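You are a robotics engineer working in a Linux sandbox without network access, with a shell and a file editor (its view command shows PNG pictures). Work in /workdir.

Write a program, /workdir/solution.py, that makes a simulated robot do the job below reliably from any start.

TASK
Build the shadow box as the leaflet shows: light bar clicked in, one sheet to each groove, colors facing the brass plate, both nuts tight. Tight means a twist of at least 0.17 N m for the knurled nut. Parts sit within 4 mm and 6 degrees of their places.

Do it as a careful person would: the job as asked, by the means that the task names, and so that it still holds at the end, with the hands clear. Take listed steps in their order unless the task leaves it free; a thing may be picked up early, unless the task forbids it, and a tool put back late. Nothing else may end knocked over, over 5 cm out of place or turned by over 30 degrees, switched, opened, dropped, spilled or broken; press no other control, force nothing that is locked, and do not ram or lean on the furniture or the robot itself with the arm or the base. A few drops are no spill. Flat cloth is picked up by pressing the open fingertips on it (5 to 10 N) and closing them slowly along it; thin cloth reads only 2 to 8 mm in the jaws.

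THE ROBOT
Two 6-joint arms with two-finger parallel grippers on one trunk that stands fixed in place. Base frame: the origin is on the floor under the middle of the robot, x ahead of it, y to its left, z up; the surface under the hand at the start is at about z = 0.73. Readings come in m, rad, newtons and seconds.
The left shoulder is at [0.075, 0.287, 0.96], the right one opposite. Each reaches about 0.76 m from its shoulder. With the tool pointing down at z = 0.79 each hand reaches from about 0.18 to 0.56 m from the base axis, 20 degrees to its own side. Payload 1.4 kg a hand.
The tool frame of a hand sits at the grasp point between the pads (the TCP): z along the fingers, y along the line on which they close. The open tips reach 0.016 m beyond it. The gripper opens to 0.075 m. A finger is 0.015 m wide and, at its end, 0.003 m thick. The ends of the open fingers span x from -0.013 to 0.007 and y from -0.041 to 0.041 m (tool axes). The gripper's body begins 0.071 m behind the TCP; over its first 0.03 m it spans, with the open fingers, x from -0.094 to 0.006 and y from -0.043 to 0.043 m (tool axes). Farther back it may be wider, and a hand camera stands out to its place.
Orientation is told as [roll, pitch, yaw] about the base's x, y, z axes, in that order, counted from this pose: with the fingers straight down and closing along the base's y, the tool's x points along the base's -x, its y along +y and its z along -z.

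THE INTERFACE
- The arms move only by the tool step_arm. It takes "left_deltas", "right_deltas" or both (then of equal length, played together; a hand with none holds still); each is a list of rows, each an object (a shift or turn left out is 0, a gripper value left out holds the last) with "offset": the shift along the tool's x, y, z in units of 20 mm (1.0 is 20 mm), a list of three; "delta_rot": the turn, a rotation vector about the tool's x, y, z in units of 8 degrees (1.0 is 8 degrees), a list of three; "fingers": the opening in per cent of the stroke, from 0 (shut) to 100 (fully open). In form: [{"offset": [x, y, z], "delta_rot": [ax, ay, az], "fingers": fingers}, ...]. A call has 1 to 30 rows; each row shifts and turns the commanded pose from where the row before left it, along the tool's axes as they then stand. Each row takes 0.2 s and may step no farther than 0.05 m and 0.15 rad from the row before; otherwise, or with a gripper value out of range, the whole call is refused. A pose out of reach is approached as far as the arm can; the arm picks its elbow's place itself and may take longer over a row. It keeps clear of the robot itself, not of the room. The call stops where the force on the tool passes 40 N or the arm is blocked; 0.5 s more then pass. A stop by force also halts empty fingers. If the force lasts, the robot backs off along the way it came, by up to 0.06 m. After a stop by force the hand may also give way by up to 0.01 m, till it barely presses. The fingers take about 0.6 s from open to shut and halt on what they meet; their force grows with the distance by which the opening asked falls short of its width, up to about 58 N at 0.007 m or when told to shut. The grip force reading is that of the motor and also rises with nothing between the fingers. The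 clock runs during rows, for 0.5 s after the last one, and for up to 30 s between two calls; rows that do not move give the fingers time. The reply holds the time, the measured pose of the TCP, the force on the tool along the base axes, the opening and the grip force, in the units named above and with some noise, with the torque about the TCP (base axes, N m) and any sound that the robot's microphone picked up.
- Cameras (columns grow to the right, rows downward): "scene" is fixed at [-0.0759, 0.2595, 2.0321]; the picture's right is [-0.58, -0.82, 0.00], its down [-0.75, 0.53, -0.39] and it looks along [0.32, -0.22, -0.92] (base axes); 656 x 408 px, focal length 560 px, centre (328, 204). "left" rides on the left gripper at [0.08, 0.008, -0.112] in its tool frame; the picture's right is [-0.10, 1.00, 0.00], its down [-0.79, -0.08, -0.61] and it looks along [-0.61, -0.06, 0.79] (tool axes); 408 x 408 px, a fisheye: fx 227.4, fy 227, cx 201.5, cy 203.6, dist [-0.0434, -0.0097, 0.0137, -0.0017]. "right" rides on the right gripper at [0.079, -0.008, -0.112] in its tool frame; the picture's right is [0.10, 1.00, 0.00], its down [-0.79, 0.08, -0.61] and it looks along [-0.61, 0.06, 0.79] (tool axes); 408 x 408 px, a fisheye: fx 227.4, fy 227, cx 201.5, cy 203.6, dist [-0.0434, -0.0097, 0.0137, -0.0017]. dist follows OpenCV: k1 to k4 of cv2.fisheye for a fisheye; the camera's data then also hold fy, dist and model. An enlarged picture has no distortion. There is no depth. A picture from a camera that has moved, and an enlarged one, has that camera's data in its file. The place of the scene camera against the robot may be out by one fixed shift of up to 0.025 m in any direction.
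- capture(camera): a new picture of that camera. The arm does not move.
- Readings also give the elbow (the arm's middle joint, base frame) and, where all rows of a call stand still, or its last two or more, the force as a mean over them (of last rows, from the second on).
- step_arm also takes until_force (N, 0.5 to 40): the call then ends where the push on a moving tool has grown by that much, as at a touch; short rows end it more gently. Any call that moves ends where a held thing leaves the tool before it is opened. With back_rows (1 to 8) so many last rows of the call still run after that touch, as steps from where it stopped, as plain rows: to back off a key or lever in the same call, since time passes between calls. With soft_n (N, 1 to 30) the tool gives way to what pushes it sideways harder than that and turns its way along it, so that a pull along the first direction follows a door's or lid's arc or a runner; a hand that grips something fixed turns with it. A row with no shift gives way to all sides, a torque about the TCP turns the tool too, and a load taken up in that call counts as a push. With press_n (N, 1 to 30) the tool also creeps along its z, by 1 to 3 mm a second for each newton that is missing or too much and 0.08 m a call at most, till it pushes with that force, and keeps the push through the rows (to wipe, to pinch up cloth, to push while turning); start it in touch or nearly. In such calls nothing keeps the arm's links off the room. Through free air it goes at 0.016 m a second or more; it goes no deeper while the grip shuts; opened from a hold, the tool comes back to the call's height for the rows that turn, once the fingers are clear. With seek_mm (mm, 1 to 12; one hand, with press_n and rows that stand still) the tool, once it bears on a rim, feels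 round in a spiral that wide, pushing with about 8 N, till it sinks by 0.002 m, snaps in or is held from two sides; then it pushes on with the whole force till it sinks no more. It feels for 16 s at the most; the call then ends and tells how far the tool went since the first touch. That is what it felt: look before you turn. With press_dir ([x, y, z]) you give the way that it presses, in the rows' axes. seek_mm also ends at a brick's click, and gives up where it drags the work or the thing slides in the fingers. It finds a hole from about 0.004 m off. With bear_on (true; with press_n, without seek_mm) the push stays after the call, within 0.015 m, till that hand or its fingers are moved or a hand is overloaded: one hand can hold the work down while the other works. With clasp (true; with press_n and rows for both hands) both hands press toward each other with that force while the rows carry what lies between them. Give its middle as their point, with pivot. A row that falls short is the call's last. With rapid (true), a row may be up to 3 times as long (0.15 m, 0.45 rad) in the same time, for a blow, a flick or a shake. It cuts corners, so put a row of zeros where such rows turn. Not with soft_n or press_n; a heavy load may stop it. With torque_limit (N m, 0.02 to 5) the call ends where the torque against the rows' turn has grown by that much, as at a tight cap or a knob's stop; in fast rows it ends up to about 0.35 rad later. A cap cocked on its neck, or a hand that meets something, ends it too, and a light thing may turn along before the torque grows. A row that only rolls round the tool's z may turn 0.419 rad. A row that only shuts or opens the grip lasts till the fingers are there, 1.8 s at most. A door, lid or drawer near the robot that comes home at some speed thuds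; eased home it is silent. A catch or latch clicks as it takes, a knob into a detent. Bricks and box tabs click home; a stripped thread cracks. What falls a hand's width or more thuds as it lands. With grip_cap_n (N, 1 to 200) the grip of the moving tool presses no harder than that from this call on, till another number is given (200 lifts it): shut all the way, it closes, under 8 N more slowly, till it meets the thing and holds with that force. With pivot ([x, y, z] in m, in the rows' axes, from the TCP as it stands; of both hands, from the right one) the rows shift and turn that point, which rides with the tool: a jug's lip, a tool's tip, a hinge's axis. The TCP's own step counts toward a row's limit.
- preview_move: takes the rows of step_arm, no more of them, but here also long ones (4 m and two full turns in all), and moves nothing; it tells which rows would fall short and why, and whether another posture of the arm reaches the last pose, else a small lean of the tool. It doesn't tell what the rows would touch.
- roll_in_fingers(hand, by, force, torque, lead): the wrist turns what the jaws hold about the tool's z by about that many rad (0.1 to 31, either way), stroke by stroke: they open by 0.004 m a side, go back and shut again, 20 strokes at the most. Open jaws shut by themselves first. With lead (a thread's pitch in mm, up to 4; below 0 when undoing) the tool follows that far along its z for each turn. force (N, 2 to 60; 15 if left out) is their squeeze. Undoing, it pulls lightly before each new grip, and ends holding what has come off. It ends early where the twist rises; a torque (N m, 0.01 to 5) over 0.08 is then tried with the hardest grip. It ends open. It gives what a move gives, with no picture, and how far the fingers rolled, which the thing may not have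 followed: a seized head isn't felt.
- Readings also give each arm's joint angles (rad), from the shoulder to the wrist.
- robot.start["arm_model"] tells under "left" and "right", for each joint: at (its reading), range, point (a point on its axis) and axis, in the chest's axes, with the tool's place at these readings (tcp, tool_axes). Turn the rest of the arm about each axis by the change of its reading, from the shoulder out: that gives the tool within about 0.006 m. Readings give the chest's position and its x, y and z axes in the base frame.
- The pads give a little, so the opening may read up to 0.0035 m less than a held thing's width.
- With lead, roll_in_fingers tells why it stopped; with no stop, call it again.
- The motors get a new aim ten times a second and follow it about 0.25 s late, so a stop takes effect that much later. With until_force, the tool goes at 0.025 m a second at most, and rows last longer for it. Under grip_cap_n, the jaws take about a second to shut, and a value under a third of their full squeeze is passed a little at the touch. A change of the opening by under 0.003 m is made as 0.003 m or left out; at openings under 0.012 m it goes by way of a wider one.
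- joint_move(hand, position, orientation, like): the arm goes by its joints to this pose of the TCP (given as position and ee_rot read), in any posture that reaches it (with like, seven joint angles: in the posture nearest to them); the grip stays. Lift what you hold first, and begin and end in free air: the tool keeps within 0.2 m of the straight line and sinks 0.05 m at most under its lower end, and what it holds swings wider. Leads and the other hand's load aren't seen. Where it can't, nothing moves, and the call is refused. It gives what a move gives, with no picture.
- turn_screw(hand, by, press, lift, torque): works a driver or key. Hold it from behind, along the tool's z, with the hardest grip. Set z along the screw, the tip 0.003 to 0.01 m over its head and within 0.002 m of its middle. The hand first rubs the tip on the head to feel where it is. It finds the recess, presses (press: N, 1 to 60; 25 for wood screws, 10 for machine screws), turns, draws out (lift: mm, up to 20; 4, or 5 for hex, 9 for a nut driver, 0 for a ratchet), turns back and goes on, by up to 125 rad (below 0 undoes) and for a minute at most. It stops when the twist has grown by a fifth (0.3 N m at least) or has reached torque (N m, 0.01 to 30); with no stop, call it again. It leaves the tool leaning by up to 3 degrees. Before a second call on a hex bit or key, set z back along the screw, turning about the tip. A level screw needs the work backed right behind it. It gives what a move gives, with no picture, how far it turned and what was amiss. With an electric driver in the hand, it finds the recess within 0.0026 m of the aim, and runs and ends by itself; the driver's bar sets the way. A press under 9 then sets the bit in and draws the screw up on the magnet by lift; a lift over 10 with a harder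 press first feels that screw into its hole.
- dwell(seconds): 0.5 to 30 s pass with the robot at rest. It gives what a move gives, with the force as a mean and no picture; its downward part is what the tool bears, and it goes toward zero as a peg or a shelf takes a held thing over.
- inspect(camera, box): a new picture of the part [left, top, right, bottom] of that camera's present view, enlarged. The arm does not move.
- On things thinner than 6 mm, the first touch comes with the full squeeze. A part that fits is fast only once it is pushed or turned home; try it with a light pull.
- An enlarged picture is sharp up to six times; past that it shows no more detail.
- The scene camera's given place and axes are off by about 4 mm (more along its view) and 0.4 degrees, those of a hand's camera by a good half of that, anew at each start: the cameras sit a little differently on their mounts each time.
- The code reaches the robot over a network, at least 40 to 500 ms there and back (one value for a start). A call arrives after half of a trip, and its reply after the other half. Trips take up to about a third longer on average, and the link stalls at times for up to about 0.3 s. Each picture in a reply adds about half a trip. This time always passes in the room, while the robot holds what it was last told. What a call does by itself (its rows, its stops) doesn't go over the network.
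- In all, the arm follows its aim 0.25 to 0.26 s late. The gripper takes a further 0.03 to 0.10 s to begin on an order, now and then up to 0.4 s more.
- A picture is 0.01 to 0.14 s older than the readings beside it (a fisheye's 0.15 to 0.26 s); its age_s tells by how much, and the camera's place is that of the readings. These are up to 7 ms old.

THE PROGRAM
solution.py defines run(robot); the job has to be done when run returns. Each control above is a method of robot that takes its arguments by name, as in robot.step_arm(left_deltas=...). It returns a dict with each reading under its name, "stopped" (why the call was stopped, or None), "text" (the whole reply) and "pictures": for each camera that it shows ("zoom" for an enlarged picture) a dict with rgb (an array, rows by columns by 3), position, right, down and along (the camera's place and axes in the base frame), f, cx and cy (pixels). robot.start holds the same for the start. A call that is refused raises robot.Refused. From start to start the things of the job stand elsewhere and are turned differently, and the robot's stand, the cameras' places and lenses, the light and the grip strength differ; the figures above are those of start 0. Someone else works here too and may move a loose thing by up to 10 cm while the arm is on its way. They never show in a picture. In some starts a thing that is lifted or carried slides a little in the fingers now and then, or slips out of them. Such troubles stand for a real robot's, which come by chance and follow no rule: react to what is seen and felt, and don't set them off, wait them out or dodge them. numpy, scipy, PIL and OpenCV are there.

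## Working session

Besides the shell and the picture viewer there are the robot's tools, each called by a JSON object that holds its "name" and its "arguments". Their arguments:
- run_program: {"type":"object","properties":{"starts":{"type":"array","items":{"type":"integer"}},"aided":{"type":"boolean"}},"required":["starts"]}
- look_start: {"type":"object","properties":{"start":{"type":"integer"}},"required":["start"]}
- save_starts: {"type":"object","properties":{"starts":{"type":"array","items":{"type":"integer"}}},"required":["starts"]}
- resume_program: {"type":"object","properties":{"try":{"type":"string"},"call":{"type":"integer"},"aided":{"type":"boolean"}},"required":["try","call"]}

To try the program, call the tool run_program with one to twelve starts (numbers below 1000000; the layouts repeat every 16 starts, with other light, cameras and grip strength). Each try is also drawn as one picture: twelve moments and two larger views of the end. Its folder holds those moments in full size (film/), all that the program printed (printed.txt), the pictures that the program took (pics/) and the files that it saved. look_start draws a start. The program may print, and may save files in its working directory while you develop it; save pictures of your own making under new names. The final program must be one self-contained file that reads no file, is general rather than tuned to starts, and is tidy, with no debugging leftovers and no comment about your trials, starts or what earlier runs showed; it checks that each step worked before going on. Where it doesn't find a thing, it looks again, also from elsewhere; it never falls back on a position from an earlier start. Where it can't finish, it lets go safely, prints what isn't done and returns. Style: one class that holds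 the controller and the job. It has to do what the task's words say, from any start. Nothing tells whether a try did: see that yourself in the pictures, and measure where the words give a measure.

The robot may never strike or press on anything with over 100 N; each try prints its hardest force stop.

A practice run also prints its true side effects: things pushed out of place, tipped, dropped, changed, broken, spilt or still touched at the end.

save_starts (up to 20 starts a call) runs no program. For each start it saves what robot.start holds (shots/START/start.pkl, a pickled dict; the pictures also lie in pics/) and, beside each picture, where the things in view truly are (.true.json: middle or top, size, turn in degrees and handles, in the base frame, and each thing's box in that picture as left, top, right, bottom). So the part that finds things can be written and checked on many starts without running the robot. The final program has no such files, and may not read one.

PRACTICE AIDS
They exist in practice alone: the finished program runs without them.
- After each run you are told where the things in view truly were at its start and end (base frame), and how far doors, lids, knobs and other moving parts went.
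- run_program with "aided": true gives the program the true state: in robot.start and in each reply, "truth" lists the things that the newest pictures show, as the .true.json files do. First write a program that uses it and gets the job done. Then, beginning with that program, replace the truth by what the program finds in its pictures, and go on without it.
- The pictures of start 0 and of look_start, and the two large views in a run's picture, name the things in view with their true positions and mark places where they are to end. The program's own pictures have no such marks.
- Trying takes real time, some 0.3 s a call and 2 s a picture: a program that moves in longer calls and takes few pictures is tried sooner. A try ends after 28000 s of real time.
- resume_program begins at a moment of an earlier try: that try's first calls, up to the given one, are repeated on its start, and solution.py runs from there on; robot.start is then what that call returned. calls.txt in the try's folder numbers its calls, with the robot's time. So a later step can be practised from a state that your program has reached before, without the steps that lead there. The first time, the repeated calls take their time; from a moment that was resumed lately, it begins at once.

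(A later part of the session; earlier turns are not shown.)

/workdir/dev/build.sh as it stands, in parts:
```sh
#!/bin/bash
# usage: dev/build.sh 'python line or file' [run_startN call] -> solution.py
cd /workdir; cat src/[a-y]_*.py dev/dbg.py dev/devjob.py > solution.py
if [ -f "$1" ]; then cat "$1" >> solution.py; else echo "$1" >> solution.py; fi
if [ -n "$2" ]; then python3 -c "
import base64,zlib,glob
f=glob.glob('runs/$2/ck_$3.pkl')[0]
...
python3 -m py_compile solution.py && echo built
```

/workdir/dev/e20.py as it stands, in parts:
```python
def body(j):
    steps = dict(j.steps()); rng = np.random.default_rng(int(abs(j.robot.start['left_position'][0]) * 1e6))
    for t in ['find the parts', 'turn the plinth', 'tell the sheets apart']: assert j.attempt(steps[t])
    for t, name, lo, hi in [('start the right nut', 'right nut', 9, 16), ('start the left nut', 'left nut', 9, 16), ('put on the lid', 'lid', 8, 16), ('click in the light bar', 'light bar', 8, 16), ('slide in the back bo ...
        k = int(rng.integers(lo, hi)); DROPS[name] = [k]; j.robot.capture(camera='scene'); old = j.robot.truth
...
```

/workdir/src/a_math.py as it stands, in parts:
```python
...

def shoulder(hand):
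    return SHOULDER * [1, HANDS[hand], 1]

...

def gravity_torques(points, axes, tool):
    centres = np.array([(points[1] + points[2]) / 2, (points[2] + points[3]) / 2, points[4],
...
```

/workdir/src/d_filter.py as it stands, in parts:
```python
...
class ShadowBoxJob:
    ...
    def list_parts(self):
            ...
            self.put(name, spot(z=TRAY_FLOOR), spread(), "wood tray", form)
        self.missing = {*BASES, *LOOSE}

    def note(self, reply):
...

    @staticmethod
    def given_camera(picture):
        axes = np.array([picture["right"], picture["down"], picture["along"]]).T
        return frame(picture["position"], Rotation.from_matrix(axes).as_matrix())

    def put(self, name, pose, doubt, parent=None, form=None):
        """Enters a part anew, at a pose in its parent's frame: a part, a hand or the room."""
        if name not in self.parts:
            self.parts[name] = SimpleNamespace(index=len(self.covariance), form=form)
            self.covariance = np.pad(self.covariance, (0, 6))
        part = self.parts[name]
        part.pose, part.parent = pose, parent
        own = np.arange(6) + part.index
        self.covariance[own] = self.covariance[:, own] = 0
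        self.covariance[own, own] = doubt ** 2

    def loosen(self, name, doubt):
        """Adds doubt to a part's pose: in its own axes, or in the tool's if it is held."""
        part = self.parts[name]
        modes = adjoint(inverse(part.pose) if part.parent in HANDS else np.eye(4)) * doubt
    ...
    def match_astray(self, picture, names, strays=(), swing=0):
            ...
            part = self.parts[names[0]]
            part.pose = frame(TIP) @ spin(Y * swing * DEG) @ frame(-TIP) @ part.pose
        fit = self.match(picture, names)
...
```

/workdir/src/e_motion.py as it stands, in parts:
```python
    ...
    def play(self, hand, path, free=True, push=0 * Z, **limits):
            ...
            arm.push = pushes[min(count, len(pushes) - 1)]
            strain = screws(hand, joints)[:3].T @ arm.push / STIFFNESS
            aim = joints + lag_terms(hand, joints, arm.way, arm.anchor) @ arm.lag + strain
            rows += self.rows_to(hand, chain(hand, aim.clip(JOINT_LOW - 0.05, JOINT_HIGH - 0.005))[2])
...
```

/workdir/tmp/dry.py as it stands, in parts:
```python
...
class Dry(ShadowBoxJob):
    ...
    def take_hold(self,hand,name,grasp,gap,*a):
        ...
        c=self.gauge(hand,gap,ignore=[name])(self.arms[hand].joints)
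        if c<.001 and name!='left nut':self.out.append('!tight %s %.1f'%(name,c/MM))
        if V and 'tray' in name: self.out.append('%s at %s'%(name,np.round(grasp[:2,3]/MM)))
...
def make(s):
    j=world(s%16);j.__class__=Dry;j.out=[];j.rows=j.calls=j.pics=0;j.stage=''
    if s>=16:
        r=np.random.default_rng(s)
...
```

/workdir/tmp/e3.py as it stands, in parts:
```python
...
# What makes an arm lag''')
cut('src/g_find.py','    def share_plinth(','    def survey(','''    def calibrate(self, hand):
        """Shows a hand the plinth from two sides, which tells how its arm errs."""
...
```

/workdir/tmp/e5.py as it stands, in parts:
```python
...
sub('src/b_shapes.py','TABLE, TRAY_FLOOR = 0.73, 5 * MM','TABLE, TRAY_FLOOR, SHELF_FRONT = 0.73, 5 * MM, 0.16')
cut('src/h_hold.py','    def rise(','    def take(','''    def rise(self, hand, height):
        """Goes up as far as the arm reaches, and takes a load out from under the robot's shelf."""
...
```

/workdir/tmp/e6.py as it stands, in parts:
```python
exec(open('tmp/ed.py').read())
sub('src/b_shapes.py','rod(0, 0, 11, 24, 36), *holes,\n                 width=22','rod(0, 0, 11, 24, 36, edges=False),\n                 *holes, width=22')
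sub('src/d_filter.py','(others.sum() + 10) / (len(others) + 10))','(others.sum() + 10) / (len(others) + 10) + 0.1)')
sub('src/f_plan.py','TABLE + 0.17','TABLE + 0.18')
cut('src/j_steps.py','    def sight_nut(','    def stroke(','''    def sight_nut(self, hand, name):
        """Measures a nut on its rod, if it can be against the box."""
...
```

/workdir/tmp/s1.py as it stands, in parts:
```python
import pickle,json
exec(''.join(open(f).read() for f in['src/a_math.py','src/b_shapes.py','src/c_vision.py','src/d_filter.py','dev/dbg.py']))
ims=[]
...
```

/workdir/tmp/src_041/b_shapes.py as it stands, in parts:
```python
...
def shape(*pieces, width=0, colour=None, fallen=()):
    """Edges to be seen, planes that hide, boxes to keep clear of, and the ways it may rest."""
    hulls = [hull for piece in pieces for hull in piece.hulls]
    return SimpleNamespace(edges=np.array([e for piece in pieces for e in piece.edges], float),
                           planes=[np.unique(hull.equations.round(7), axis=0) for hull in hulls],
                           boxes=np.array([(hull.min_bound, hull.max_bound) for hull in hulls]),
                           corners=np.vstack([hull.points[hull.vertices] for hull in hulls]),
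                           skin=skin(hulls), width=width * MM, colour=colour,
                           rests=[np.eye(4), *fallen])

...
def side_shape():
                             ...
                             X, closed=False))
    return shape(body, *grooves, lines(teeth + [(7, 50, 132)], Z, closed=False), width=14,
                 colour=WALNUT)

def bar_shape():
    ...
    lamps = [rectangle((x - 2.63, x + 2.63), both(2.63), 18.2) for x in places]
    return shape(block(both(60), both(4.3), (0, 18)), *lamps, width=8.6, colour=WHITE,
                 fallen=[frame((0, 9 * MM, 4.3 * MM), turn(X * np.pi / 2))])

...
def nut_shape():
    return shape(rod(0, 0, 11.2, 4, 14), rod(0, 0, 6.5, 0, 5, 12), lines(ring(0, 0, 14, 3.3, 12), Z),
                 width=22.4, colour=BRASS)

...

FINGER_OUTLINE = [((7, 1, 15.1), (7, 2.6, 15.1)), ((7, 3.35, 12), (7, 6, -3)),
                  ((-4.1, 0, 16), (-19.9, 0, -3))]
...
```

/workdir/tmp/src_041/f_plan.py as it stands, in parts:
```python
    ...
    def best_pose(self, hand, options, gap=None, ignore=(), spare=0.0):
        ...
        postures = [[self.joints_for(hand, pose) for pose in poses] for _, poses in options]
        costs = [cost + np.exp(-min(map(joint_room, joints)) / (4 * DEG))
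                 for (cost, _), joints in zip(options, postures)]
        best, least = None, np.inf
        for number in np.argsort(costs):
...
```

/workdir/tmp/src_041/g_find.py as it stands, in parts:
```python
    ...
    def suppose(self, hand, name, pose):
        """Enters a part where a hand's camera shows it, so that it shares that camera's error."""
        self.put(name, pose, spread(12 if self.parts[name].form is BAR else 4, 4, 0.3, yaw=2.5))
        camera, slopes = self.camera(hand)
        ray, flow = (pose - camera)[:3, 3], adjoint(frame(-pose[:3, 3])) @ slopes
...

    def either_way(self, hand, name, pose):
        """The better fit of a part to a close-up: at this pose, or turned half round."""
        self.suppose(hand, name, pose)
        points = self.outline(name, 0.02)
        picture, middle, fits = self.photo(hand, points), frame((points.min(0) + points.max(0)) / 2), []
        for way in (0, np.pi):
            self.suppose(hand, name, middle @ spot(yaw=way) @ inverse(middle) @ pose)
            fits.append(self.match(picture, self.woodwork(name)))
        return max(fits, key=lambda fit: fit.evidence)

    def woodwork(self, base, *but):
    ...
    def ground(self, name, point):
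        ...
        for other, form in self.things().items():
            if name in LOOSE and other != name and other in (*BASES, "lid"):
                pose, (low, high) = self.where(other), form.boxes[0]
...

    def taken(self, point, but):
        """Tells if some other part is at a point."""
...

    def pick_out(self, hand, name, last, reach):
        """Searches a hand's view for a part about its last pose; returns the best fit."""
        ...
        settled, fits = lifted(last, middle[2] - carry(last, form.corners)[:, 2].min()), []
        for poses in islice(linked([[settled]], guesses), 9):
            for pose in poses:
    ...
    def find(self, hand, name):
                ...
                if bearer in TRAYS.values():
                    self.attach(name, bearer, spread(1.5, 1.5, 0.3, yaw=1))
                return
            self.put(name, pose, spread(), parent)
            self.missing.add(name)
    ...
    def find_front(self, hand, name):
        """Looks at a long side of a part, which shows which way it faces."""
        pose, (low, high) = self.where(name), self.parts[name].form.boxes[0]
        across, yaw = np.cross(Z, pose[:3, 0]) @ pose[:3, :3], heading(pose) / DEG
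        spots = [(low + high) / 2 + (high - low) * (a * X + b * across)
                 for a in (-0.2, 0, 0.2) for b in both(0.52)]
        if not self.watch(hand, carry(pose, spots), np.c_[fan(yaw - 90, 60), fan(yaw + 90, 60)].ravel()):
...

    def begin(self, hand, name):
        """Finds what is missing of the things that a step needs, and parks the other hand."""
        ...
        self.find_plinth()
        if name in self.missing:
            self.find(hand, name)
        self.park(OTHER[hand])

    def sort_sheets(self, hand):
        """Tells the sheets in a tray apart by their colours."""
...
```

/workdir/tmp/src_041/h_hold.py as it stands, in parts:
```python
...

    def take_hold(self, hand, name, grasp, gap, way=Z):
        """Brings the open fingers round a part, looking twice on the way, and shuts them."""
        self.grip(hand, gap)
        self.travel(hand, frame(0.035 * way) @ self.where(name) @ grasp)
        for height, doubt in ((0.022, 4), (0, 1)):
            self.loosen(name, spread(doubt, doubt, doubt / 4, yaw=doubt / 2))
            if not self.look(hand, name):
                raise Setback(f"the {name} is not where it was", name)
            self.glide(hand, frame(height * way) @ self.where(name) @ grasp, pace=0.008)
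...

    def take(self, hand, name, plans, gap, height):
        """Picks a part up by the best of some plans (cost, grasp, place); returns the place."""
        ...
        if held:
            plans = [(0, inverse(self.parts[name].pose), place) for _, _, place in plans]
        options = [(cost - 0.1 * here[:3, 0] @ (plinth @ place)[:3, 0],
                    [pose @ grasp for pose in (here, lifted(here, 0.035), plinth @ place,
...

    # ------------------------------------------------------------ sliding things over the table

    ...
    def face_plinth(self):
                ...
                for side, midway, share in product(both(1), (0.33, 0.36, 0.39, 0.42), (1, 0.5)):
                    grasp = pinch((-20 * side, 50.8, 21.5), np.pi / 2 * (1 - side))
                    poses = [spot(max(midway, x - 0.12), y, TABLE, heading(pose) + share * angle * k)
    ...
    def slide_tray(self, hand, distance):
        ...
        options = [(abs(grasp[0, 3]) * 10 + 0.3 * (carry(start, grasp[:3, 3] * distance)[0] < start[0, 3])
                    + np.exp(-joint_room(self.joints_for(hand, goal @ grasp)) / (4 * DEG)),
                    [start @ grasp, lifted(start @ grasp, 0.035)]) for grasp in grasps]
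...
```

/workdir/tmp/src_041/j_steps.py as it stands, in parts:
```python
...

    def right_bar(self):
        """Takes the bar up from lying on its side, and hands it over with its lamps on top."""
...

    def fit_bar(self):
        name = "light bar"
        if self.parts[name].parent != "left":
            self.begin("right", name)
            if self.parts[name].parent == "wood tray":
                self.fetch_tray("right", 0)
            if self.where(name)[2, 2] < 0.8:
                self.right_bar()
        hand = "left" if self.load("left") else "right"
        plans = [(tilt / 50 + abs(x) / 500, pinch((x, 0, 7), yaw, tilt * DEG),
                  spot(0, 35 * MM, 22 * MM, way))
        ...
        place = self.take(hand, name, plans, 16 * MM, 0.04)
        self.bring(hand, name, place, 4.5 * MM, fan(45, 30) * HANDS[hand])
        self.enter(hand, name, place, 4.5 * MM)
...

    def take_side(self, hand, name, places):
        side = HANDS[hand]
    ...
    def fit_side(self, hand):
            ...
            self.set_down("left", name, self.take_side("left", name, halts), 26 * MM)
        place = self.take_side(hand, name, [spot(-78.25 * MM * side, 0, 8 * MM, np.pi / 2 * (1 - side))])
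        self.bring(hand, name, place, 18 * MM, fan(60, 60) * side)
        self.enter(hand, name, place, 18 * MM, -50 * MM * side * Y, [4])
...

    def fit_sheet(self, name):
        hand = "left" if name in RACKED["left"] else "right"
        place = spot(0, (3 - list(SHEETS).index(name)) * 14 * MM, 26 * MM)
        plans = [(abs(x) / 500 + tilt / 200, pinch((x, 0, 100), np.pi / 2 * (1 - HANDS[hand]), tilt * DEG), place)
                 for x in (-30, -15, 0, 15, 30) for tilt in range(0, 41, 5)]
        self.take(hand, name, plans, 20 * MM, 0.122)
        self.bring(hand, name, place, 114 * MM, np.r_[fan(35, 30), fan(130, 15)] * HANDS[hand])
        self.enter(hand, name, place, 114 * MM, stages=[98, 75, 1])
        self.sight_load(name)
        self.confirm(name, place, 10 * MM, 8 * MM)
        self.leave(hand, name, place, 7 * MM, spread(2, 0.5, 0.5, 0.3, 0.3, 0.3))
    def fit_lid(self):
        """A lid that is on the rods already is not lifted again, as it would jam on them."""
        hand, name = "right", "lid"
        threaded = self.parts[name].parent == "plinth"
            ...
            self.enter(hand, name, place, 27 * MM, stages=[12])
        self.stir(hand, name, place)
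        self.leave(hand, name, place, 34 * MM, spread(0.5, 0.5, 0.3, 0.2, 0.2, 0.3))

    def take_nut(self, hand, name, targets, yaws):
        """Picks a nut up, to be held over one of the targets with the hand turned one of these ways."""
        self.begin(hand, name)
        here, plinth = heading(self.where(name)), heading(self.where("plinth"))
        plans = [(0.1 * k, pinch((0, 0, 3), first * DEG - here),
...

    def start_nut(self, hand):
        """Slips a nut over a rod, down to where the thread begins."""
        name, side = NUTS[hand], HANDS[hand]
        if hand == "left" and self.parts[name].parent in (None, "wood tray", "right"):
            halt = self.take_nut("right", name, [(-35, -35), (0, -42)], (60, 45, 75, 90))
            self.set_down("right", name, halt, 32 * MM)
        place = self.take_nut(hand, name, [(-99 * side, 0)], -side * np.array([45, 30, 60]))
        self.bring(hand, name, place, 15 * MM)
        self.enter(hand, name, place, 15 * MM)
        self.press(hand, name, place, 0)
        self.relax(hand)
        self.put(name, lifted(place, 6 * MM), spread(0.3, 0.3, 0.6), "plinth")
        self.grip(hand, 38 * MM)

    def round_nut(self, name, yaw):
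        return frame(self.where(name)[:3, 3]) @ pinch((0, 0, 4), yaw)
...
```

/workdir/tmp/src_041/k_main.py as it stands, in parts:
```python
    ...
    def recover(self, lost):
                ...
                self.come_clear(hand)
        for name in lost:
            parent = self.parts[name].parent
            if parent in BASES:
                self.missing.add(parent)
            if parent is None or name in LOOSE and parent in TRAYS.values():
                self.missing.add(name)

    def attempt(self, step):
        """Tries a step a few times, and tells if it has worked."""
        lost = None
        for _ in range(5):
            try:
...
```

```bash
cd /workdir && for s in 33 34 35 39 40 41 42 43 44 45 46; do for n in right left; do grep "off $n nut" runs/041_start$s/log.txt | tail -1 | sed 's/  */ /g; s/\[ /[/' | awk '{printf "%s ", $6}'; done; done; echo; cat > tmp/e1.py <<'E'
exec(open('/workdir/tmp/ed.py').read())
# shapes
sub('src/b_shapes.py','''    hulls = [hull for piece in pieces for hull in piece.hulls]
    return SimpleNamespace(''','''    hulls = [hull for piece in pieces for hull in piece.hulls]
    corners = np.vstack([hull.points[hull.vertices] for hull in hulls])
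    along = Y if np.ptp(corners[:, 1]) > np.ptp(corners[:, 0]) + MM else X
    rests = [spin(along * angle * DEG) for angle in (0, *fallen)]
    rests = [frame(-carry(rest, corners.mean(0)) * (1, 1, 0) * (k > 0)
                   - Z * carry(rest, corners)[:, 2].min()) @ rest for k, rest in enumerate(rests)]
    return SimpleNamespace(''')
sub('src/b_shapes.py','''                           corners=np.vstack([hull.points[hull.vertices] for hull in hulls]),
                           skin=skin(hulls), width=width * MM, colour=colour,
                           rests=[np.eye(4), *fallen])''','''                           corners=corners, skin=skin(hulls), along=along, rests=rests,
                           width=width * MM, colour=colour)''')
sub('src/b_shapes.py','''colour=WHITE,
                 fallen=[frame((0, 9 * MM, 4.3 * MM), turn(X * np.pi / 2))])''','''colour=WHITE, fallen=[90])''')
sub('src/b_shapes.py','''width=14,
                 colour=WALNUT)''','''width=14,
                 colour=WALNUT, fallen=both(90))''')
sub('src/b_shapes.py','''lines(ring(0, 0, 14, 3.3, 12), Z),
                 width=22.4, colour=BRASS)''','''lines(ring(0, 0, 14, 3.3, 12), Z),
                 width=22.4, colour=BRASS, fallen=[90])''')
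sub('src/b_shapes.py','''FINGER_OUTLINE = ''','''def edge_pinches(half, height, yaw=0):
    """Grasps of a plate by its faces, along its foot and its upright edges."""
    spots = [(s * (half - 12), z, 90 * s) for s in both(1) for z in np.linspace(15, height - 25, 4)]
    spots += [(x, 12, 180) for x in np.linspace(20 - half, half - 20, 3)]
    return [spot(yaw=yaw) @ spot(x * MM, 0, z * MM) @ spin(Y * (angle + skew) * DEG) @ pinch(0 * Z, way)
            for x, z, angle in spots for skew in (-50, -25, 0, 25, 50) for way in (0, np.pi)]


def room_between(first, second, pose):
    """The least gap between two shapes, the second at a pose in the frame of the first."""
    return min((carry(motion, form.skin) @ planes[:, :3].T + planes[:, 3]).max(1).min()
               for form, other, motion in ((second, first, pose), (first, second, inverse(pose)))
               for planes in other.planes)


FINGER_OUTLINE = ''')
sub('src/d_filter.py','''        self.missing = {*BASES, *LOOSE}
''','''        self.missing, self.strayed, self.toppled = {*BASES, *LOOSE}, set(), set()
''')
# finding
sub('src/g_find.py','''        self.put(name, pose, spread(12 if self.parts[name].form is BAR else 4, 4, 0.3, yaw=2.5))
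''','''        doubt = spread(12 if self.parts[name].form is BAR else 4, 4, 0.3, yaw=2.5)
        self.put(name, pose, spread(7, 7, 6, 5, 5, 5) if name in self.strayed else doubt)
''')
sub('src/g_find.py','''            self.suppose(hand, name, middle @ spot(yaw=way) @ inverse(middle) @ pose)
            fits.append(self.match(picture, self.woodwork(name)))
''','''            self.suppose(hand, name, middle @ spot(yaw=way) @ inverse(middle) @ pose)
            if name not in SHEETS or self.where(name)[1, 0] < 0:
                fits.append(self.match(picture, self.woodwork(name)))
''')
sub('src/g_find.py','''or turned half round."""''','''or turned half round.

        A sheet's outline is the same either way, so it is taken to face the robot as before.
        """''')
sub('src/g_find.py','if name in LOOSE and other != name','if name not in BASES and other != name')
sub('src/g_find.py','''        for poses in islice(linked([[settled]], guesses), 9):''','''        leaning = [lifted(settled, 0.017) @ spin(form.along * angle * DEG)
                   for angle in (-33, 33, -55, 55) if form in (SIDE, SHEET)]
        for poses in islice(linked([[settled, *leaning]], guesses), 9):''')
sub('src/g_find.py','''                    self.attach(name, bearer, spread(1.5, 1.5, 0.3, yaw=1))
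                return
''','''                    tilt = 2 if name in self.strayed else 0.02
                    self.attach(name, bearer, spread(1.5, 1.5, 0.3 + tilt, tilt, tilt, 1))
                self.toppled -= {name}
                self.toppled |= {name} if self.where(name)[2, 2] < 0.97 else set()
                return
''')
sub('src/g_find.py','''        pose, (low, high) = self.where(name), self.parts[name].form.boxes[0]
        across, yaw = np.cross(Z, pose[:3, 0]) @ pose[:3, :3], heading(pose) / DEG
        spots = [(low + high) / 2 + (high - low) * (a * X + b * across)
''','''        pose, form = self.where(name), self.parts[name].form
        along, (low, high) = pose[:3, :3] @ form.along, form.boxes[0]
        across, yaw = np.cross(Z, along) @ pose[:3, :3], np.arctan2(along[1], along[0]) / DEG
        spots = [(low + high) / 2 + (high - low) * (a * form.along + b * across)
''')
sub('src/g_find.py','''        if name in self.missing:
            self.find(hand, name)
        self.park(OTHER[hand])
''','''        if name in self.missing:
            self.find(self.nearer_hand(name), name)
        if hand:
            self.park(OTHER[hand])
''')
sub('src/g_find.py','''    def begin(self, hand, name):''','''    def begin(self, name, hand=None):''')
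import re
for f in ('h_hold','j_steps'):
    s=open('src/%s.py'%f).read(); s=re.sub(r'self\.begin\((hand|"right"), (name|TRAYS\[hand\])\)',r'self.begin(\2, \1)',s); open('src/%s.py'%f,'w').write(s)
# holding
sub('src/h_hold.py','''    def take_hold(self, hand, name, grasp, gap, way=Z):
        """Brings the open fingers round a part, looking twice on the way, and shuts them."""
        self.grip(hand, gap)
''','''    def take_hold(self, hand, name, grasp, gap, way=Z):
        """Brings the open fingers round a part from one of its sides, looking twice; shuts them."""
        way = self.where(name)[:3, :3] @ way
        strays = [(name, spread(7, 7, 7, 4, 4, 4))] * (name in self.strayed)
        self.grip(hand, gap)
''')
sub('src/h_hold.py','if not self.look(hand, name):\n                raise Setback(f"the {name} is not where','if not self.look(hand, name, strays=strays):\n                raise Setback(f"the {name} is not where')
sub('src/h_hold.py','''            plans = [(0, inverse(self.parts[name].pose), place) for _, _, place in plans]
''','''            hold = self.parts[name].pose
            plans = [(cost + 5 * np.linalg.norm(twist_of(hold @ grasp)[3:]), inverse(hold), place)
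                     for cost, grasp, place in plans]
''')
sub('src/h_hold.py','''    # ------------------------------------------------------------ sliding things''','''    def take_up(self, name, proper, makeshift, gap):
        """Picks a toppled part up with whichever hand and grasp get round it."""
        self.find_front(self.nearer_hand(name), name)
        self.park_both()
        here, choices = self.where(name), []
        for hand in HANDS:
            plans = [(abs(lean) / 20 + (k >= len(proper[hand])), grasp, grasp @ about_tips(X * lean * DEG))
                     for k, grasp in enumerate(proper[hand] + makeshift)
                     for lean in (0, -15, 15, -30, 30)[:1 if name in LOOSE else None]]
            options = [(cost, [here @ pose, here @ pose @ spot(z=-0.035)]) for cost, _, pose in plans]
            number, cost = self.best_pose(hand, options, gap - 4 * MM, [name])
            choices.append((cost, hand, *plans[number][1:]))
        cost, hand, grasp, pose = min(choices, key=lambda choice: choice[0])
        if cost > 10:
            raise Setback(f"the fingers do not get round the {name}", name)
        self.take_hold(hand, name, pose, gap, -pose[:3, 2])
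        self.take_over(hand, name, grasp)
        if any(grasp is other for other in proper[hand]):
            self.toppled.remove(name)
        self.rise(hand, 0.1)

    def pass_on(self, name, proper, gap):
        """Hands a part over to the other hand, which takes it by one of its proper grasps."""
        giver, hold = self.parts[name].parent, self.parts[name].pose
        taker, centre = OTHER[giver], carry(hold, self.parts[name].form.corners.mean(0))
        hands = self.things()[giver], hand_shape(round(gap / MM))
        grasp = max(proper[taker], key=lambda grasp: min(room_between(*hands, hold @ grasp), 0.02)
                    - 0.002 * (1 + grasp[2, 2]))
        options = []
        for axes in Rotation.random(1500, self.rng).as_matrix():
            tool = frame((0.36, 0, 1.02), axes) @ frame(-centre)
            other = tool @ hold @ grasp
            room = min(joint_room(self.joints_for(taker, other @ spot(z=z))) for z in (0, -0.035))
            inward = HANDS[giver] * (tool - other)[1, 2] + (tool + other)[2, 2]
            options.append((np.exp(-room / (8 * DEG)) + inward / 2, [tool, tool @ spot(z=-0.04)]))
        self.park(taker)
        self.travel(giver, options[self.best_pose(giver, options)[0]][1][0])
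        self.take_hold(taker, name, grasp, gap)
        self.take_over(taker, name, grasp)
        self.toppled.remove(name)
        self.grip(giver, self.arms[giver].gap + 0.014)
        self.glide(giver, self.where(giver) @ spot(z=-0.04))
        self.park_both()

    def make_ready(self, name, hand, proper, makeshift, gap):
        """Finds a part, rights it if need be, and tells which hand has to take it first."""
        self.begin(name)
        if name in self.toppled and self.parts[name].parent not in HANDS:
            self.take_up(name, proper, makeshift, gap + 8 * MM)
        if name in self.toppled:
            self.pass_on(name, proper, gap)
        parent = self.parts[name].parent
        return parent if parent in HANDS else hand if parent == "plinth" else self.nearer_hand(name)

    # ------------------------------------------------------------ sliding things''')
sub('src/h_hold.py','pinch((-20 * side, 50.8, 21.5)','pinch((-20 * side, 50.8, 20.7)')
sub('src/a_math.py','''def shoulder(hand):''','''def about_tips(vector):
    return frame(TIP) @ spin(vector) @ frame(-TIP)


def shoulder(hand):''')
sub('src/d_filter.py','frame(TIP) @ spin(Y * swing * DEG) @ frame(-TIP) @ part.pose','about_tips(Y * swing * DEG) @ part.pose')
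# steps
cut('src/j_steps.py','    def right_bar(self):','        plans = [(tilt / 50 + abs(x) / 500','''    def fit_bar(self):
        name = "light bar"
        self.begin(name)
        if self.parts[name].parent == "wood tray":
            self.fetch_tray("right", 0)
        proper = {hand: [pinch((x, 0, 7), yaw) for x in both(14) for yaw in (0, np.pi)] for hand in HANDS}
        lying = [spin(X * way * 90 * DEG) @ pinch((x, -9 * -way, -2.8), yaw)
                 for way in both(1) for x in both(35) for yaw in (0, np.pi)]
        hand = self.make_ready(name, "right", proper, lying, 20 * MM)
''')
cut('src/j_steps.py','    def take_side(self','        place = self.take_side(hand, name, [spot(-78','''    @staticmethod
    def side_grasps(hand):
        side = HANDS[hand]
        return [pinch((0, 21 * side, 110), 90 * DEG * side, tilt * DEG) for tilt in (0, -10, 10, 20, 30)]

    def take_side(self, hand, name, places):
        plans = [(rank / 6 + k / 10, grasp, place) for rank, grasp in enumerate(self.side_grasps(hand))
                 for k, place in enumerate(places)]
        return self.take(hand, name, plans, 26 * MM, 0.05)

    def fit_side(self, hand):
        name, side = hand + " side", HANDS[hand]
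        proper = {hand: self.side_grasps(hand) for hand in HANDS}
        first = self.make_ready(name, hand, proper, edge_pinches(50, 132, np.pi / 2), 26 * MM)
        if first != hand:
            halts = [spot(x * MM * side, y * MM, 26 * MM, side * np.pi / 2)
                     for x, y in ((0, 0), (0, -30), (15, -40))]
            self.set_down(first, name, self.take_side(first, name, halts), 26 * MM)
''')
cut('src/j_steps.py','''        hand = "left" if name in RACKED["left"] else "right"''','        self.take(hand, name, plans, 20','''        place = spot(0, (3 - list(SHEETS).index(name)) * 14 * MM, 26 * MM)
        ways = list(product((-30, -15, 0, 15, 30), range(0, 41, 5)))
        proper = {hand: [pinch((x, 0, 100), np.pi / 2 * (1 - side), tilt * DEG) for x, tilt in ways]
                  for hand, side in HANDS.items()}
        hand = "left" if name in RACKED["left"] else "right"
        hand = self.make_ready(name, hand, proper, edge_pinches(76.4, 112), 14 * MM)
        plans = [(abs(x) / 500 + tilt / 200, grasp, place) for (x, tilt), grasp in zip(ways, proper[hand])]
''')
sub('src/j_steps.py','''        self.begin(name, hand)
        here, plinth = heading''','''        here, plinth = heading''')
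cut('src/j_steps.py','''        if hand == "left" and self.parts[name].parent in (None''','''        place = self.take_nut(hand, name, [(-99''','''        proper = {hand: [pinch((0, 0, 3), yaw * DEG) for yaw in range(0, 360, 15)] for hand in HANDS}
        rolled = [spot(z=8 * MM, yaw=a * DEG) @ spin(X * np.pi / 2) @ pinch((0, 0, -4), yaw * DEG)
                  for a in range(0, 360, 15) for yaw in range(0, 360, 90)]
        first = self.make_ready(name, hand, proper, rolled, 32 * MM)
        if first != hand:
            yaws = side * np.array([60, 45, 75, 90])
            halt = self.take_nut(first, name, [(-35 * side, -35), (0, -42)], yaws)
            self.set_down(first, name, halt, 32 * MM)
''')
sub('src/j_steps.py','''        self.press(hand, name, place, 0)
''','''        if self.press(hand, name, place, 0) < 2.5 * MM:
            self.parts[name].pose = self.parts[name].pose @ spot(z=14 * MM) @ spin(X * np.pi)
            self.toppled.add(name)
            raise Setback(f"the {name} passes the thread, so it is upside down")
''')
cut('src/k_main.py','''        for name in lost:
''','    def attempt','''        for name in lost:
            parent = self.parts[name].parent
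            if parent in BASES:
                self.missing.add(parent)
            if parent is None or (parent in BASES and "plinth" not in lost
                                  and name in (*LOOSE, *self.strayed)):
                self.missing.add(name)
            if name not in BASES:
                self.strayed.add(name)

''')
E
python3 tmp/e1.py; grep -n "begin(" src/*.py dev/devjob.py tmp/dry.py; sed -n 1,30p tmp/feas.py
```

```text
5.6] 5.9] 6.7] 6.1] 6. 5.9] 6.6] 5.6] 5.7] 5.8] 5.5] 5.7] 5.9] 5.6] 5.7] 6.2] 5.9] 5.8] 6.2] 6.2] 5.8] 5.6] 
src/g_find.py:192:    def begin(self, name, hand=None):
src/h_hold.py:52:        self.begin(name, hand)
src/h_hold.py:116:        self.begin(name)
src/h_hold.py:185:        self.begin(name, hand)
src/j_steps.py:6:        self.begin(name)
src/j_steps.py:55:            self.begin(TRAYS[hand], hand)
src/j_steps.py:184:        self.begin(name, hand)
import sys;sys.path.insert(0,'dev')
from off import *
def truth(s):
    th={}
    for c in ['scene','left','right']:
        for t in json.load(open(f'/workdir/shots/{s}/pics/000_{c}.true.json'))['things']: th[(t['name'],tuple(t['centre']))]=t
    return list(th.values())
def world(s):
    j=ShadowBoxJob(SimpleNamespace(start=pickle.load(open(f'/workdir/shots/{s}/start.pkl','rb'))))
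    seed_truth(j,truth(s))
    for h,sd in HANDS.items(): j.arms[h].joints=solve(h,frame((0.21, 0.44 * sd, 1.02), pointing(40 * DEG * sd, 10 * DEG)))
    return j
def pin(tip,yaw,tilt,lean=0): return frame(np.array(tip)*MM,pointing(yaw*DEG,tilt*DEG,lean*DEG))@frame(-TIP)
def rep(j,hand,name,params,stations,gap,pref=lambda p:0,ign=()):
    opts=[(pref(p),[s@pin(*p) for s in stations]) for p in params]
    t=time.time();k,c=j.best_pose(hand,opts,gap,ignore=[name,*ign]);cl=j.gauge(hand,gap,[name,*ign])
    qs=[j.joints_for(hand,p) for p in opts[k][1]]
    return '%s %s c%.2f room %s cl %s'%(name,params[k],c,[round(joint_room(q)/DEG) for q in qs],[round(cl(q)/MM) for q in qs])
if __name__=='__main__':
  for s in map(int,sys.argv[1:]):
    j=world(s);tx=(j.where('paper tray')[0,3]+j.where('wood tray')[0,3])/2;my=(j.where('paper tray')[1,3]+j.where('wood tray')[1,3])/2
    PL=spot(max(.27,tx-.11),my,TABLE,-np.pi/2);j.put('plinth',PL,spread());print('---',s,PL[:2,3])
    j.put('side0',PL@spot(-.07825,0,.008),spread());j.put('side1',PL@spot(.07825,0,.008,np.pi),spread())
    for k,n in enumerate('back moon fir squirrel cat rabbit front'.split()):
        hand='right' if n in('back','front') else 'left'
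        G=PL@spot(0,(3-k)*.014,.0255);W=j.where(n)
        params=[((x,0,100),0 if hand=='right' else 180,t,l) for x in(-30,-15,0,15,30) for t in(0,10,15,20,25,30,35,40) for l in (0,)]
        params=[(a,180 if hand=='right' else 0,c,d) for a,b,c,d in params]
        print(rep(j,hand,n,params,[W,lifted(W,.03),lifted(G,.122),G],.007,lambda p:abs(p[0][0])*.002))
        j.put(n,G,spread())
```

```bash
cd /workdir && cat > tmp/e1.py <<'E'
exec(open('/workdir/tmp/ed.py').read())
sub('src/j_steps.py','''        lying = [spin(X * way * 90 * DEG) @ pinch((x, -9 * -way, -2.8), yaw)
                 for way in both(1) for x in both(35) for yaw in (0, np.pi)]
''','''        lying = [spin(-X * np.pi / 2) @ pinch((x, -9, -2.8), yaw, tilt * DEG)
                 for tilt in (0, 10) for x in both(35) for yaw in (0, np.pi)]
''')
sub('src/j_steps.py','spot(z=8 * MM, yaw=a * DEG)','spot(z=7.5 * MM, yaw=a * DEG)')
sub('tmp/dry.py','''    if s>=16:''','''    j.toppled={n for n in j.parts if j.where(n)[2,2]<.9}
    if s>=16:''')
E
python3 tmp/e1.py; cat > tmp/fall.py <<'E'
import sys;sys.path.insert(0,'tmp')
from dry import *
class F(Dry):
    def take_hold(self,hand,name,grasp,gap,*a):
        super().take_hold(hand,name,grasp,gap,*a);t=carry(grasp,TIP)/MM;p=self.where(hand)
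        self.out.append('%s tip%s dir%s room %.0f'%(hand[0],np.round(t).astype(int),np.round(p[:3,2],1),joint_room(self.arms[hand].joints)/DEG))
        if self.parts[name].parent in HANDS:
            g=self.parts[name].parent;self.out.append('hands %.1f'%(room_between(self.things()[g],hand_shape(round(gap/MM)),self.parts[name].pose@grasp)/MM))
def lean(j,n,a,up=.019): f=j.parts[n].form;return lifted(j.where(n),up)@spin(f.along*a*DEG)
cases={
 'bar':('light bar','click in the light bar',lambda j:lifted(j.where('light bar'),.0043)@spin(X*np.pi/2) if j.where('light bar')[2,2]>.9 else j.where('light bar')),
 'rim':('left nut','start the left nut',lambda j:spot(.42,-.15,TABLE,1)@NUT.rests[1]),
 'rim2':('right nut','start the right nut',lambda j:spot(.45,-.12,TABLE,2.5)@NUT.rests[1]),
 'side':('left side','set in the left side',lambda j:lean(j,'left side',31,.016)),
 'side-':('right side','set in the right side',lambda j:lean(j,'right side',-31,.016)),
 'flat':('right side','set in the right side',lambda j:spot(*(j.where('right side')[:2,3]+(0,-.088)),TABLE+.006,-np.pi/2)@spin(Y*6*DEG)@SIDE.rests[1]),
 'back':('back board','slide in the back board',lambda j:lean(j,'back board',30)),
 'moon':('moon','slide in the moon',lambda j:lean(j,'moon',-36)),
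 'moon+':('moon','slide in the moon',lambda j:lean(j,'moon',36)),
}
for a in sys.argv[1:]:
    s,c=a.split(':');j=make(int(s));j.__class__=F;st=dict(j.steps());name,title,f=cases[c]
    for t in ['turn the plinth']+['tell the sheets apart']*(name in SHEETS):st[t]()
    if name in SHEETS or 'nut' in name:
        for h,sd in HANDS.items(): j.put(h+' side',spot(-78.25*MM*sd,0,8*MM,np.pi/2*(1-sd)),spread(),'plinth')
    if 'nut' in name: j.put('lid',spot(z=.14),spread(),'plinth')
    j.put(name,f(j),spread());j.toppled.add(name);j.out=[];t=time.time()
    try: st[title]()
    except Setback as e: j.out.append('FAIL %s @%s'%(e,[l.name for l in traceback.extract_tb(e.__traceback__)][1:-1]))
    print(a,'%.0fs'%(time.time()-t),*dict.fromkeys(j.out),sep=' | ',flush=True)
E
dev/build.sh '' && (timeout 550 python3 tmp/fall.py 9:bar 1:rim 1:side 2:flat 1:moon > tmp/o1.txt 2>&1 & timeout 550 python3 tmp/fall.py 3:bar 1:rim2 2:side- 1:back 2:moon+ > tmp/o2.txt 2>&1; wait); cat tmp/o1.txt tmp/o2.txt | sed 's/  */ /g; s/\[ /[/g' | cut -c1-420
```

```text
built
9:bar | 6s | !tight light bar 0.3 | r tip[35 -3 9] dir[0. 0. -1.] room 21 | l tip[-14 0 7] dir[-0.1 -0.9 -0.4] room 27 | hands 33.0 | !tight release light bar -6.8
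1:rim | 5s | r tip[1 -4 8] dir[0.1 0.2 -1. ] room 34 | l tip[0 0 3] dir[-0.2 -0.8 -0.5] room 31 | hands 4.1 | FAIL the left nut passes the thread, so it is upside down @[]
1:side | 7s | l tip[0 21 110] dir[0.5 0.5 -0.7] room 32 | !tight release left side -2.7
2:flat | 2s | FAIL the fingers do not get round the right side @['fit_side', 'make_ready']
1:moon | 6s | l tip[-15 0 100] dir[-0.4 -0. -0.9] room 10 | !room left -1 j4 | !room left 0 j4
3:bar | 6s | !tight light bar 0.3 | r tip[35 -3 9] dir[0. 0. -1.] room 36 | l tip[-14 0 7] dir[-0.1 -0.9 -0.4] room 27 | hands 33.0 | !tight release light bar -6.8
1:rim2 | 3s | r tip[0 -4 8] dir[0. 0. -1.] room 25 | FAIL something is in the left arm's way @['start_nut', 'make_ready', 'pass_on', 'take_hold', 'take_hold', 'take_hold']
2:side- | 5s | l tip[0 21 110] dir[0.3 -0.5 -0.8] room 33 | r tip[0 -21 110] dir[0. 0. -1.] room 27
1:back | 3s | r tip[-30 0 100] dir[0.5 -0. -0.9] room 27 | !room right 1 j4 | !room right -18 j4 | !room right -13 j4 | FAIL the back board does not go in @['fit_sheet']
2:moon+ | 4s | l tip[30 0 100] dir[0.4 -0. -0.9] room 9 | !room left 1 j3 | none | !room left -24 j4 | !room left -23 j4 | !room left -19 j4 | !room left -9 j4
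```

```bash
cd /workdir && cat > tmp/e1.py <<'E'
exec(open('/workdir/tmp/ed.py').read())
sub('src/f_plan.py','''        costs = [cost + np.exp(-min(map(joint_room, joints)) / (4 * DEG))
                 for (cost, _), joints in zip(options, postures)]
''','''        costs = [cost + strain(joints) for (cost, _), joints in zip(options, postures)]
''')
sub('src/a_math.py','''def gravity_torques(''','''def strain(postures):
    """What it costs to take these postures: about one at a joint's limit, soon less within it."""
    return np.exp(-min(map(joint_room, postures)) / (4 * DEG))


def gravity_torques(''')
sub('src/e_motion.py','''            strain = screws(hand, joints)[:3].T @ arm.push / STIFFNESS
''','''            give = screws(hand, joints)[:3].T @ arm.push / STIFFNESS
''')
sub('src/e_motion.py','@ arm.lag + strain','@ arm.lag + give')
sub('src/h_hold.py','''    + np.exp(-joint_room(self.joints_for(hand, goal @ grasp)) / (4 * DEG)),''','''    + strain([self.joints_for(hand, goal @ grasp)]),''')
cut('src/g_find.py','    def taken(self','    def pick_out','''    def taken(self, points, *but):
        """Tells for each point if some other thing is there."""
        return np.any([outside(carry(inverse(self.where(name)), points), *box) < 3 * MM
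                       for name, form in self.things().items() if name not in but
                       for box in form.boxes], axis=0)

''')
cut('src/h_hold.py','    def take(self','    # ------------------------------------------------------------ sliding things','''    def take(self, name, hand, plans, gap, height, makeshift=()):
        """Picks a part up, with the given hand if it may; returns the hand and the part's place.

        For either hand, plans lists the (cost, grasp, place) to choose from.
        """
        self.begin(name)
        if name in self.toppled:
            self.set_right(name, plans, gap, height, makeshift)
        part, here, plinth = self.parts[name], self.where(name), self.where("plinth")
        held = part.parent in HANDS
        hand = part.parent if held else hand if part.parent == "plinth" else self.nearer_hand(name)
        self.park(OTHER[hand])
        plans = plans(hand)
        if held:
            plans = [(cost + 5 * np.linalg.norm(twist_of(part.pose @ grasp)[3:]), inverse(part.pose),
                      place) for cost, grasp, place in plans]
        options = [(cost - 0.1 * here[:3, 0] @ (plinth @ place)[:3, 0],
                    [pose @ grasp for pose in (here, lifted(here, 0.035), plinth @ place,
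                                               lifted(plinth @ place, height))][2 * held:])
                   for cost, grasp, place in plans]
        _, grasp, place = plans[self.best_pose(hand, options, gap - 6 * MM, [name])[0]]
        if not held:
            self.take_hold(hand, name, grasp, gap)
            self.take_over(hand, name, grasp)
            if height:
                self.rise(hand, height)
        return hand, place

    # ------------------------------------------------------------ righting what has toppled

    def set_right(self, name, plans, gap, height, makeshift):
        """Gets a toppled part into a proper grasp, if need be by way of a makeshift one."""
        plinth, proper = self.where("plinth"), {}
        for hand in HANDS:
            proper[hand] = [(cost + strain([self.joints_for(hand, lifted(plinth @ place, h) @ grasp)
                                            for h in (0, height)]), grasp)
                            for cost, grasp, place in plans(hand)]
        if self.parts[name].parent not in HANDS:
            self.take_up(name, proper, makeshift, max(gap + 4 * MM, 28 * MM * (name not in SHEETS)))
        if name in self.toppled:
            self.pass_on(name, proper, gap)

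    def take_up(self, name, proper, makeshift, gap):
        """Picks a toppled part up with whichever hand and grasp get round it."""
        self.find_front(self.nearer_hand(name), name)
        self.park_both()
        here, choices = self.where(name), []
        jaws = TIP - 2 * MM * Z + np.outer(np.linspace(-0.5, 0.5, 7) * gap, Y)
        for hand in HANDS:
            plans = [(cost + abs(lean) / 20, grasp, grasp @ about_tips(X * lean * DEG))
                     for cost, grasp in proper[hand] + [(1.5, grasp) for grasp in makeshift]
                     for lean in ([0] if name in LOOSE else (0, -15, 15, -30, 30))]
            pinched = self.taken(np.array([carry(here @ plan[2], jaws) for plan in plans]), name)
            options = [(cost + 10 * other.any(), [here @ pose, here @ pose @ spot(z=-0.035)])
                       for (cost, _, pose), other in zip(plans, pinched)]
            number, cost = self.best_pose(hand, options, gap - 4 * MM, [name])
            choices.append((cost, hand, *plans[number][1:]))
        cost, hand, grasp, pose = min(choices, key=lambda choice: choice[0])
        if cost > 20:
            raise Setback(f"the fingers do not get round the {name}", name)
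        self.take_hold(hand, name, pose, gap, -pose[:3, 2])
        self.take_over(hand, name, grasp)
        if any(grasp is other for _, other in proper[hand]):
            self.toppled.remove(name)
        self.rise(hand, 0.1)

    def meet(self, giver, name, grasp):
        """Holds a part out so that the other hand has room to take it by a grasp."""
        taker, hold, options = OTHER[giver], self.parts[name].pose, []
        centre = carry(hold, self.parts[name].form.corners.mean(0))
        for axes in Rotation.random(2000, self.rng).as_matrix():
            tool = frame((0.36, 0, 1.02), axes) @ frame(-centre)
            other = tool @ hold @ grasp
            inward = HANDS[giver] * (tool - other)[1, 2] + (tool + other)[2, 2]
            if inward < 0:
                postures = [self.joints_for(taker, other @ spot(z=z)) for z in (0, -0.035)]
                arms = arm_points(giver, self.joints_for(giver, tool)), arm_points(taker, postures[0])
                crowding = np.exp((0.17 - cdist(*arms).min()) / 0.015)
                options.append((inward / 2 + strain(postures) ** 0.5 + crowding,
                                [tool, tool @ spot(z=-0.04)]))
        self.park(taker)
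        self.travel(giver, options[self.best_pose(giver, options)[0]][1][0])

    def pass_on(self, name, proper, gap):
        """Hands a part over to the other hand, which takes it by one of its proper grasps."""
        giver, hold = self.parts[name].parent, self.parts[name].pose
        taker, hands = OTHER[giver], (self.things()[giver], hand_shape(round(gap / MM)))
        costs = [cost + np.exp(1 - room_between(*hands, hold @ grasp) / (5 * MM))
                 for cost, grasp in proper[taker]]
        grasp = proper[taker][np.argmin(costs)][1]
        self.meet(giver, name, grasp)
        self.take_hold(taker, name, grasp, gap)
        self.take_over(taker, name, grasp)
        self.toppled.remove(name)
        self.grip(giver, self.arms[giver].gap + 0.014)
        self.glide(giver, self.where(giver) @ spot(z=-0.04))
        self.park_both()

''')
cut('src/j_steps.py','    def fit_bar(self):','        self.bring(hand, name, place, 4.5','''    def fit_bar(self):
        def plans(_):
            return [(tilt / 50 + abs(x) / 500, pinch((x, 0, 7), yaw, tilt * DEG),
                     spot(0, 35 * MM, 22 * MM, way)) for x, yaw, tilt, way
                    in product((-20, 0, 20), (0, np.pi), (0, 10, 20), (0, np.pi))]

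        name = "light bar"
        self.begin(name)
        if self.parts[name].parent == "wood tray":
            self.fetch_tray("right", 0)
        lying = [spin(-X * np.pi / 2) @ pinch((x, -9, -2.8), yaw, tilt * DEG)
                 for tilt in (0, 10) for x in both(35) for yaw in (0, np.pi)]
        hand, place = self.take(name, "right", plans, 16 * MM, 0.04, lying)
''')
cut('src/j_steps.py','''    @staticmethod
    def side_grasps''','        self.bring(hand, name, place, 18 * MM','''    def take_to(self, hand, name, plans, gap, height, makeshift):
        """Gets a part into one given hand; the other may have to stand it on the box first."""
        first, place = self.take(name, hand, plans, gap, height, makeshift)
        if first == hand:
            return place
        self.set_down(first, name, place, gap)
        return self.take(name, hand, plans, gap, height)[1]

    def fit_side(self, hand):
        def plans(taker):
            slot = spot(-78.25 * MM * side, 0, 8 * MM, np.pi / 2 * (1 - side))
            halts = [spot(x * MM * side, y * MM, 26 * MM, side * np.pi / 2)
                     for x, y in ((0, 0), (0, -30), (15, -40))]
            return [(abs(tilt) / 40 + k / 10,
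                     pinch((0, 21 * HANDS[taker], 110), 90 * DEG * HANDS[taker], tilt * DEG), place)
                    for tilt in (-10, 0, 10, 20, 30)
                    for k, place in enumerate([slot] if taker == hand else halts)]

        name, side = hand + " side", HANDS[hand]
        place = self.take_to(hand, name, plans, 26 * MM, 0.05, edge_pinches(50, 132, np.pi / 2))
''')
cut('src/j_steps.py','    def fit_sheet(self','        self.bring(hand, name, place, 114','''    def fit_sheet(self, name):
        def plans(taker):
            yaw = np.pi / 2 * (1 - HANDS[taker])
            return [(abs(x) / 500 + tilt / 200, pinch((x, 0, 100), yaw, tilt * DEG), place)
                    for x in (-30, -15, 0, 15, 30) for tilt in range(0, 41, 5)]

        place = spot(0, (3 - list(SHEETS).index(name)) * 14 * MM, 26 * MM)
        hand, _ = self.take(name, "left", plans, 20 * MM, 0.122, edge_pinches(76.4, 112))
''')
cut('src/j_steps.py','''        hand, name = "right", "lid"''','''        self.stir(''','''        def plans(_):
            ways = [np.pi * round(heading(self.parts[name].pose) / np.pi)] if threaded else (0, np.pi)
            return [(abs(yaw % 180 - 90) / -300 + tilt / 30, pinch((0, 0, 21), yaw * DEG, tilt * DEG),
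                     spot(z=140 * MM, yaw=way))
                    for yaw in range(0, 360, 15) for tilt in (0, 10) for way in ways]

        name, threaded = "lid", self.parts["lid"].parent == "plinth"
        hand, place = self.take(name, "right", plans, 36 * MM, 0 if threaded else 0.05)
        if threaded:
            self.post_cameras(hand, name, place, fan(60, 60) * HANDS[hand])
        else:
            self.bring(hand, name, place, 27 * MM, fan(60, 60) * HANDS[hand])
            self.enter(hand, name, place, 27 * MM, stages=[12])
''')
cut('src/j_steps.py','    def take_nut(self','        self.bring(hand, name, place, 15 * MM)','''    def start_nut(self, hand):
        """Slips a nut over a rod, down to where the thread begins."""
        def plans(taker):
            here, plinth = heading(self.where(name)), heading(self.where("plinth"))
            targets = [(-99, 0)] if taker == hand else [(-35, -35), (0, -42)]
            lasts = (-45, -30, -60) if taker == hand else (60, 45, 75, 90)
            return [(0.1 * k, pinch((0, 0, 3), first * DEG - here),
                     spot(x * MM * side, y * MM, LID_TOP, (last * side - first) * DEG + here - plinth))
                    for first in range(-90, 91, 15) for k, last in enumerate(lasts) for x, y in targets]

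        name, side = NUTS[hand], HANDS[hand]
        rolled = [spot(z=7.5 * MM, yaw=a * DEG) @ spin(X * np.pi / 2) @ pinch((0, 0, -4), yaw * DEG)
                  for a in range(0, 360, 15) for yaw in range(0, 360, 90)]
        place = self.take_to(hand, name, plans, 32 * MM, 0.04, rolled)
''')
sub('tmp/dry.py','''    def either_way(''','''    def press(self,hand,name,*a): super().press(hand,name,*a);return .006*('nut' in name)
    def either_way(''')
E
python3 tmp/e1.py; dev/build.sh '' && (timeout 550 python3 tmp/fall.py 9:bar 1:rim 1:side 2:flat 1:moon 5:rim > tmp/o1.txt 2>&1 & timeout 550 python3 tmp/fall.py 3:bar 1:rim2 2:side- 1:back 2:moon+ 12:side > tmp/o2.txt 2>&1; wait); cat tmp/o1.txt tmp/o2.txt | sed 's/  */ /g; s/\[ /[/g' | cut -c1-420
```

```text
built
9:bar | 5s | !tight light bar 0.3 | r tip[35 -3 9] dir[0. 0. -1.] room 21 | !tight light bar -2.1 | l tip[0 0 7] dir[-0.1 -0.9 -0.4] room 27 | hands 21.0 | !tight release light bar -5.9
1:rim | 5s | r tip[1 -4 8] dir[0.1 0.2 -1. ] room 34 | l tip[0 0 3] dir[-0.2 -0.8 -0.5] room 32 | hands 4.5
1:side | 5s | l tip[0 21 110] dir[0.1 0.5 -0.8] room 20
2:flat | 2s | FAIL the fingers do not get round the right side @['fit_side', 'take_to', 'take', 'set_right']
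1:moon | 12s | l tip[64 0 15] dir[-0.3 0.6 -0.8] room 23 | !tight moon -26.3 | r tip[15 0 100] dir[0.7 0.4 -0.6] room 33 | hands 22.2
5:rim | 4s | r tip[0 -4 8] dir[0. 0. -1.] room 33 | l tip[0 0 3] dir[-0.1 -0.8 -0.6] room 34 | hands 4.5
3:bar | 7s | !tight light bar 0.3 | r tip[35 -3 9] dir[0. 0. -1.] room 36 | !tight light bar -2.1 | l tip[0 0 7] dir[-0.1 -0.7 -0.7] room 21 | hands 21.0 | !tight release light bar -5.9
1:rim2 | 3s | r tip[0 -4 8] dir[0. 0. -1.] room 25 | FAIL something is in the left arm's way @['start_nut', 'take_to', 'take', 'set_right', 'pass_on', 'take_hold', 'take_hold', 'take_hold']
2:side- | 5s | l tip[0 21 110] dir[0.2 -0.5 -0.8] room 37 | r tip[0 -21 110] dir[0. 0. -1.] room 27
1:back | 5s | r tip[64 0 15] dir[0.4 0.6 -0.7] room 27 | l tip[0 0 100] dir[0.4 -0.5 -0.8] room 30 | hands 24.8
2:moon+ | 6s | l tip[-64 0 39] dir[0.5 -0.6 -0.6] room 20 | r tip[30 0 100] dir[0.2 0.6 -0.8] room 31 | hands 28.5
12:side | 4s | l tip[0 21 110] dir[0.3 0.5 -0.8] room 15 | !tight release left side -4.3
```

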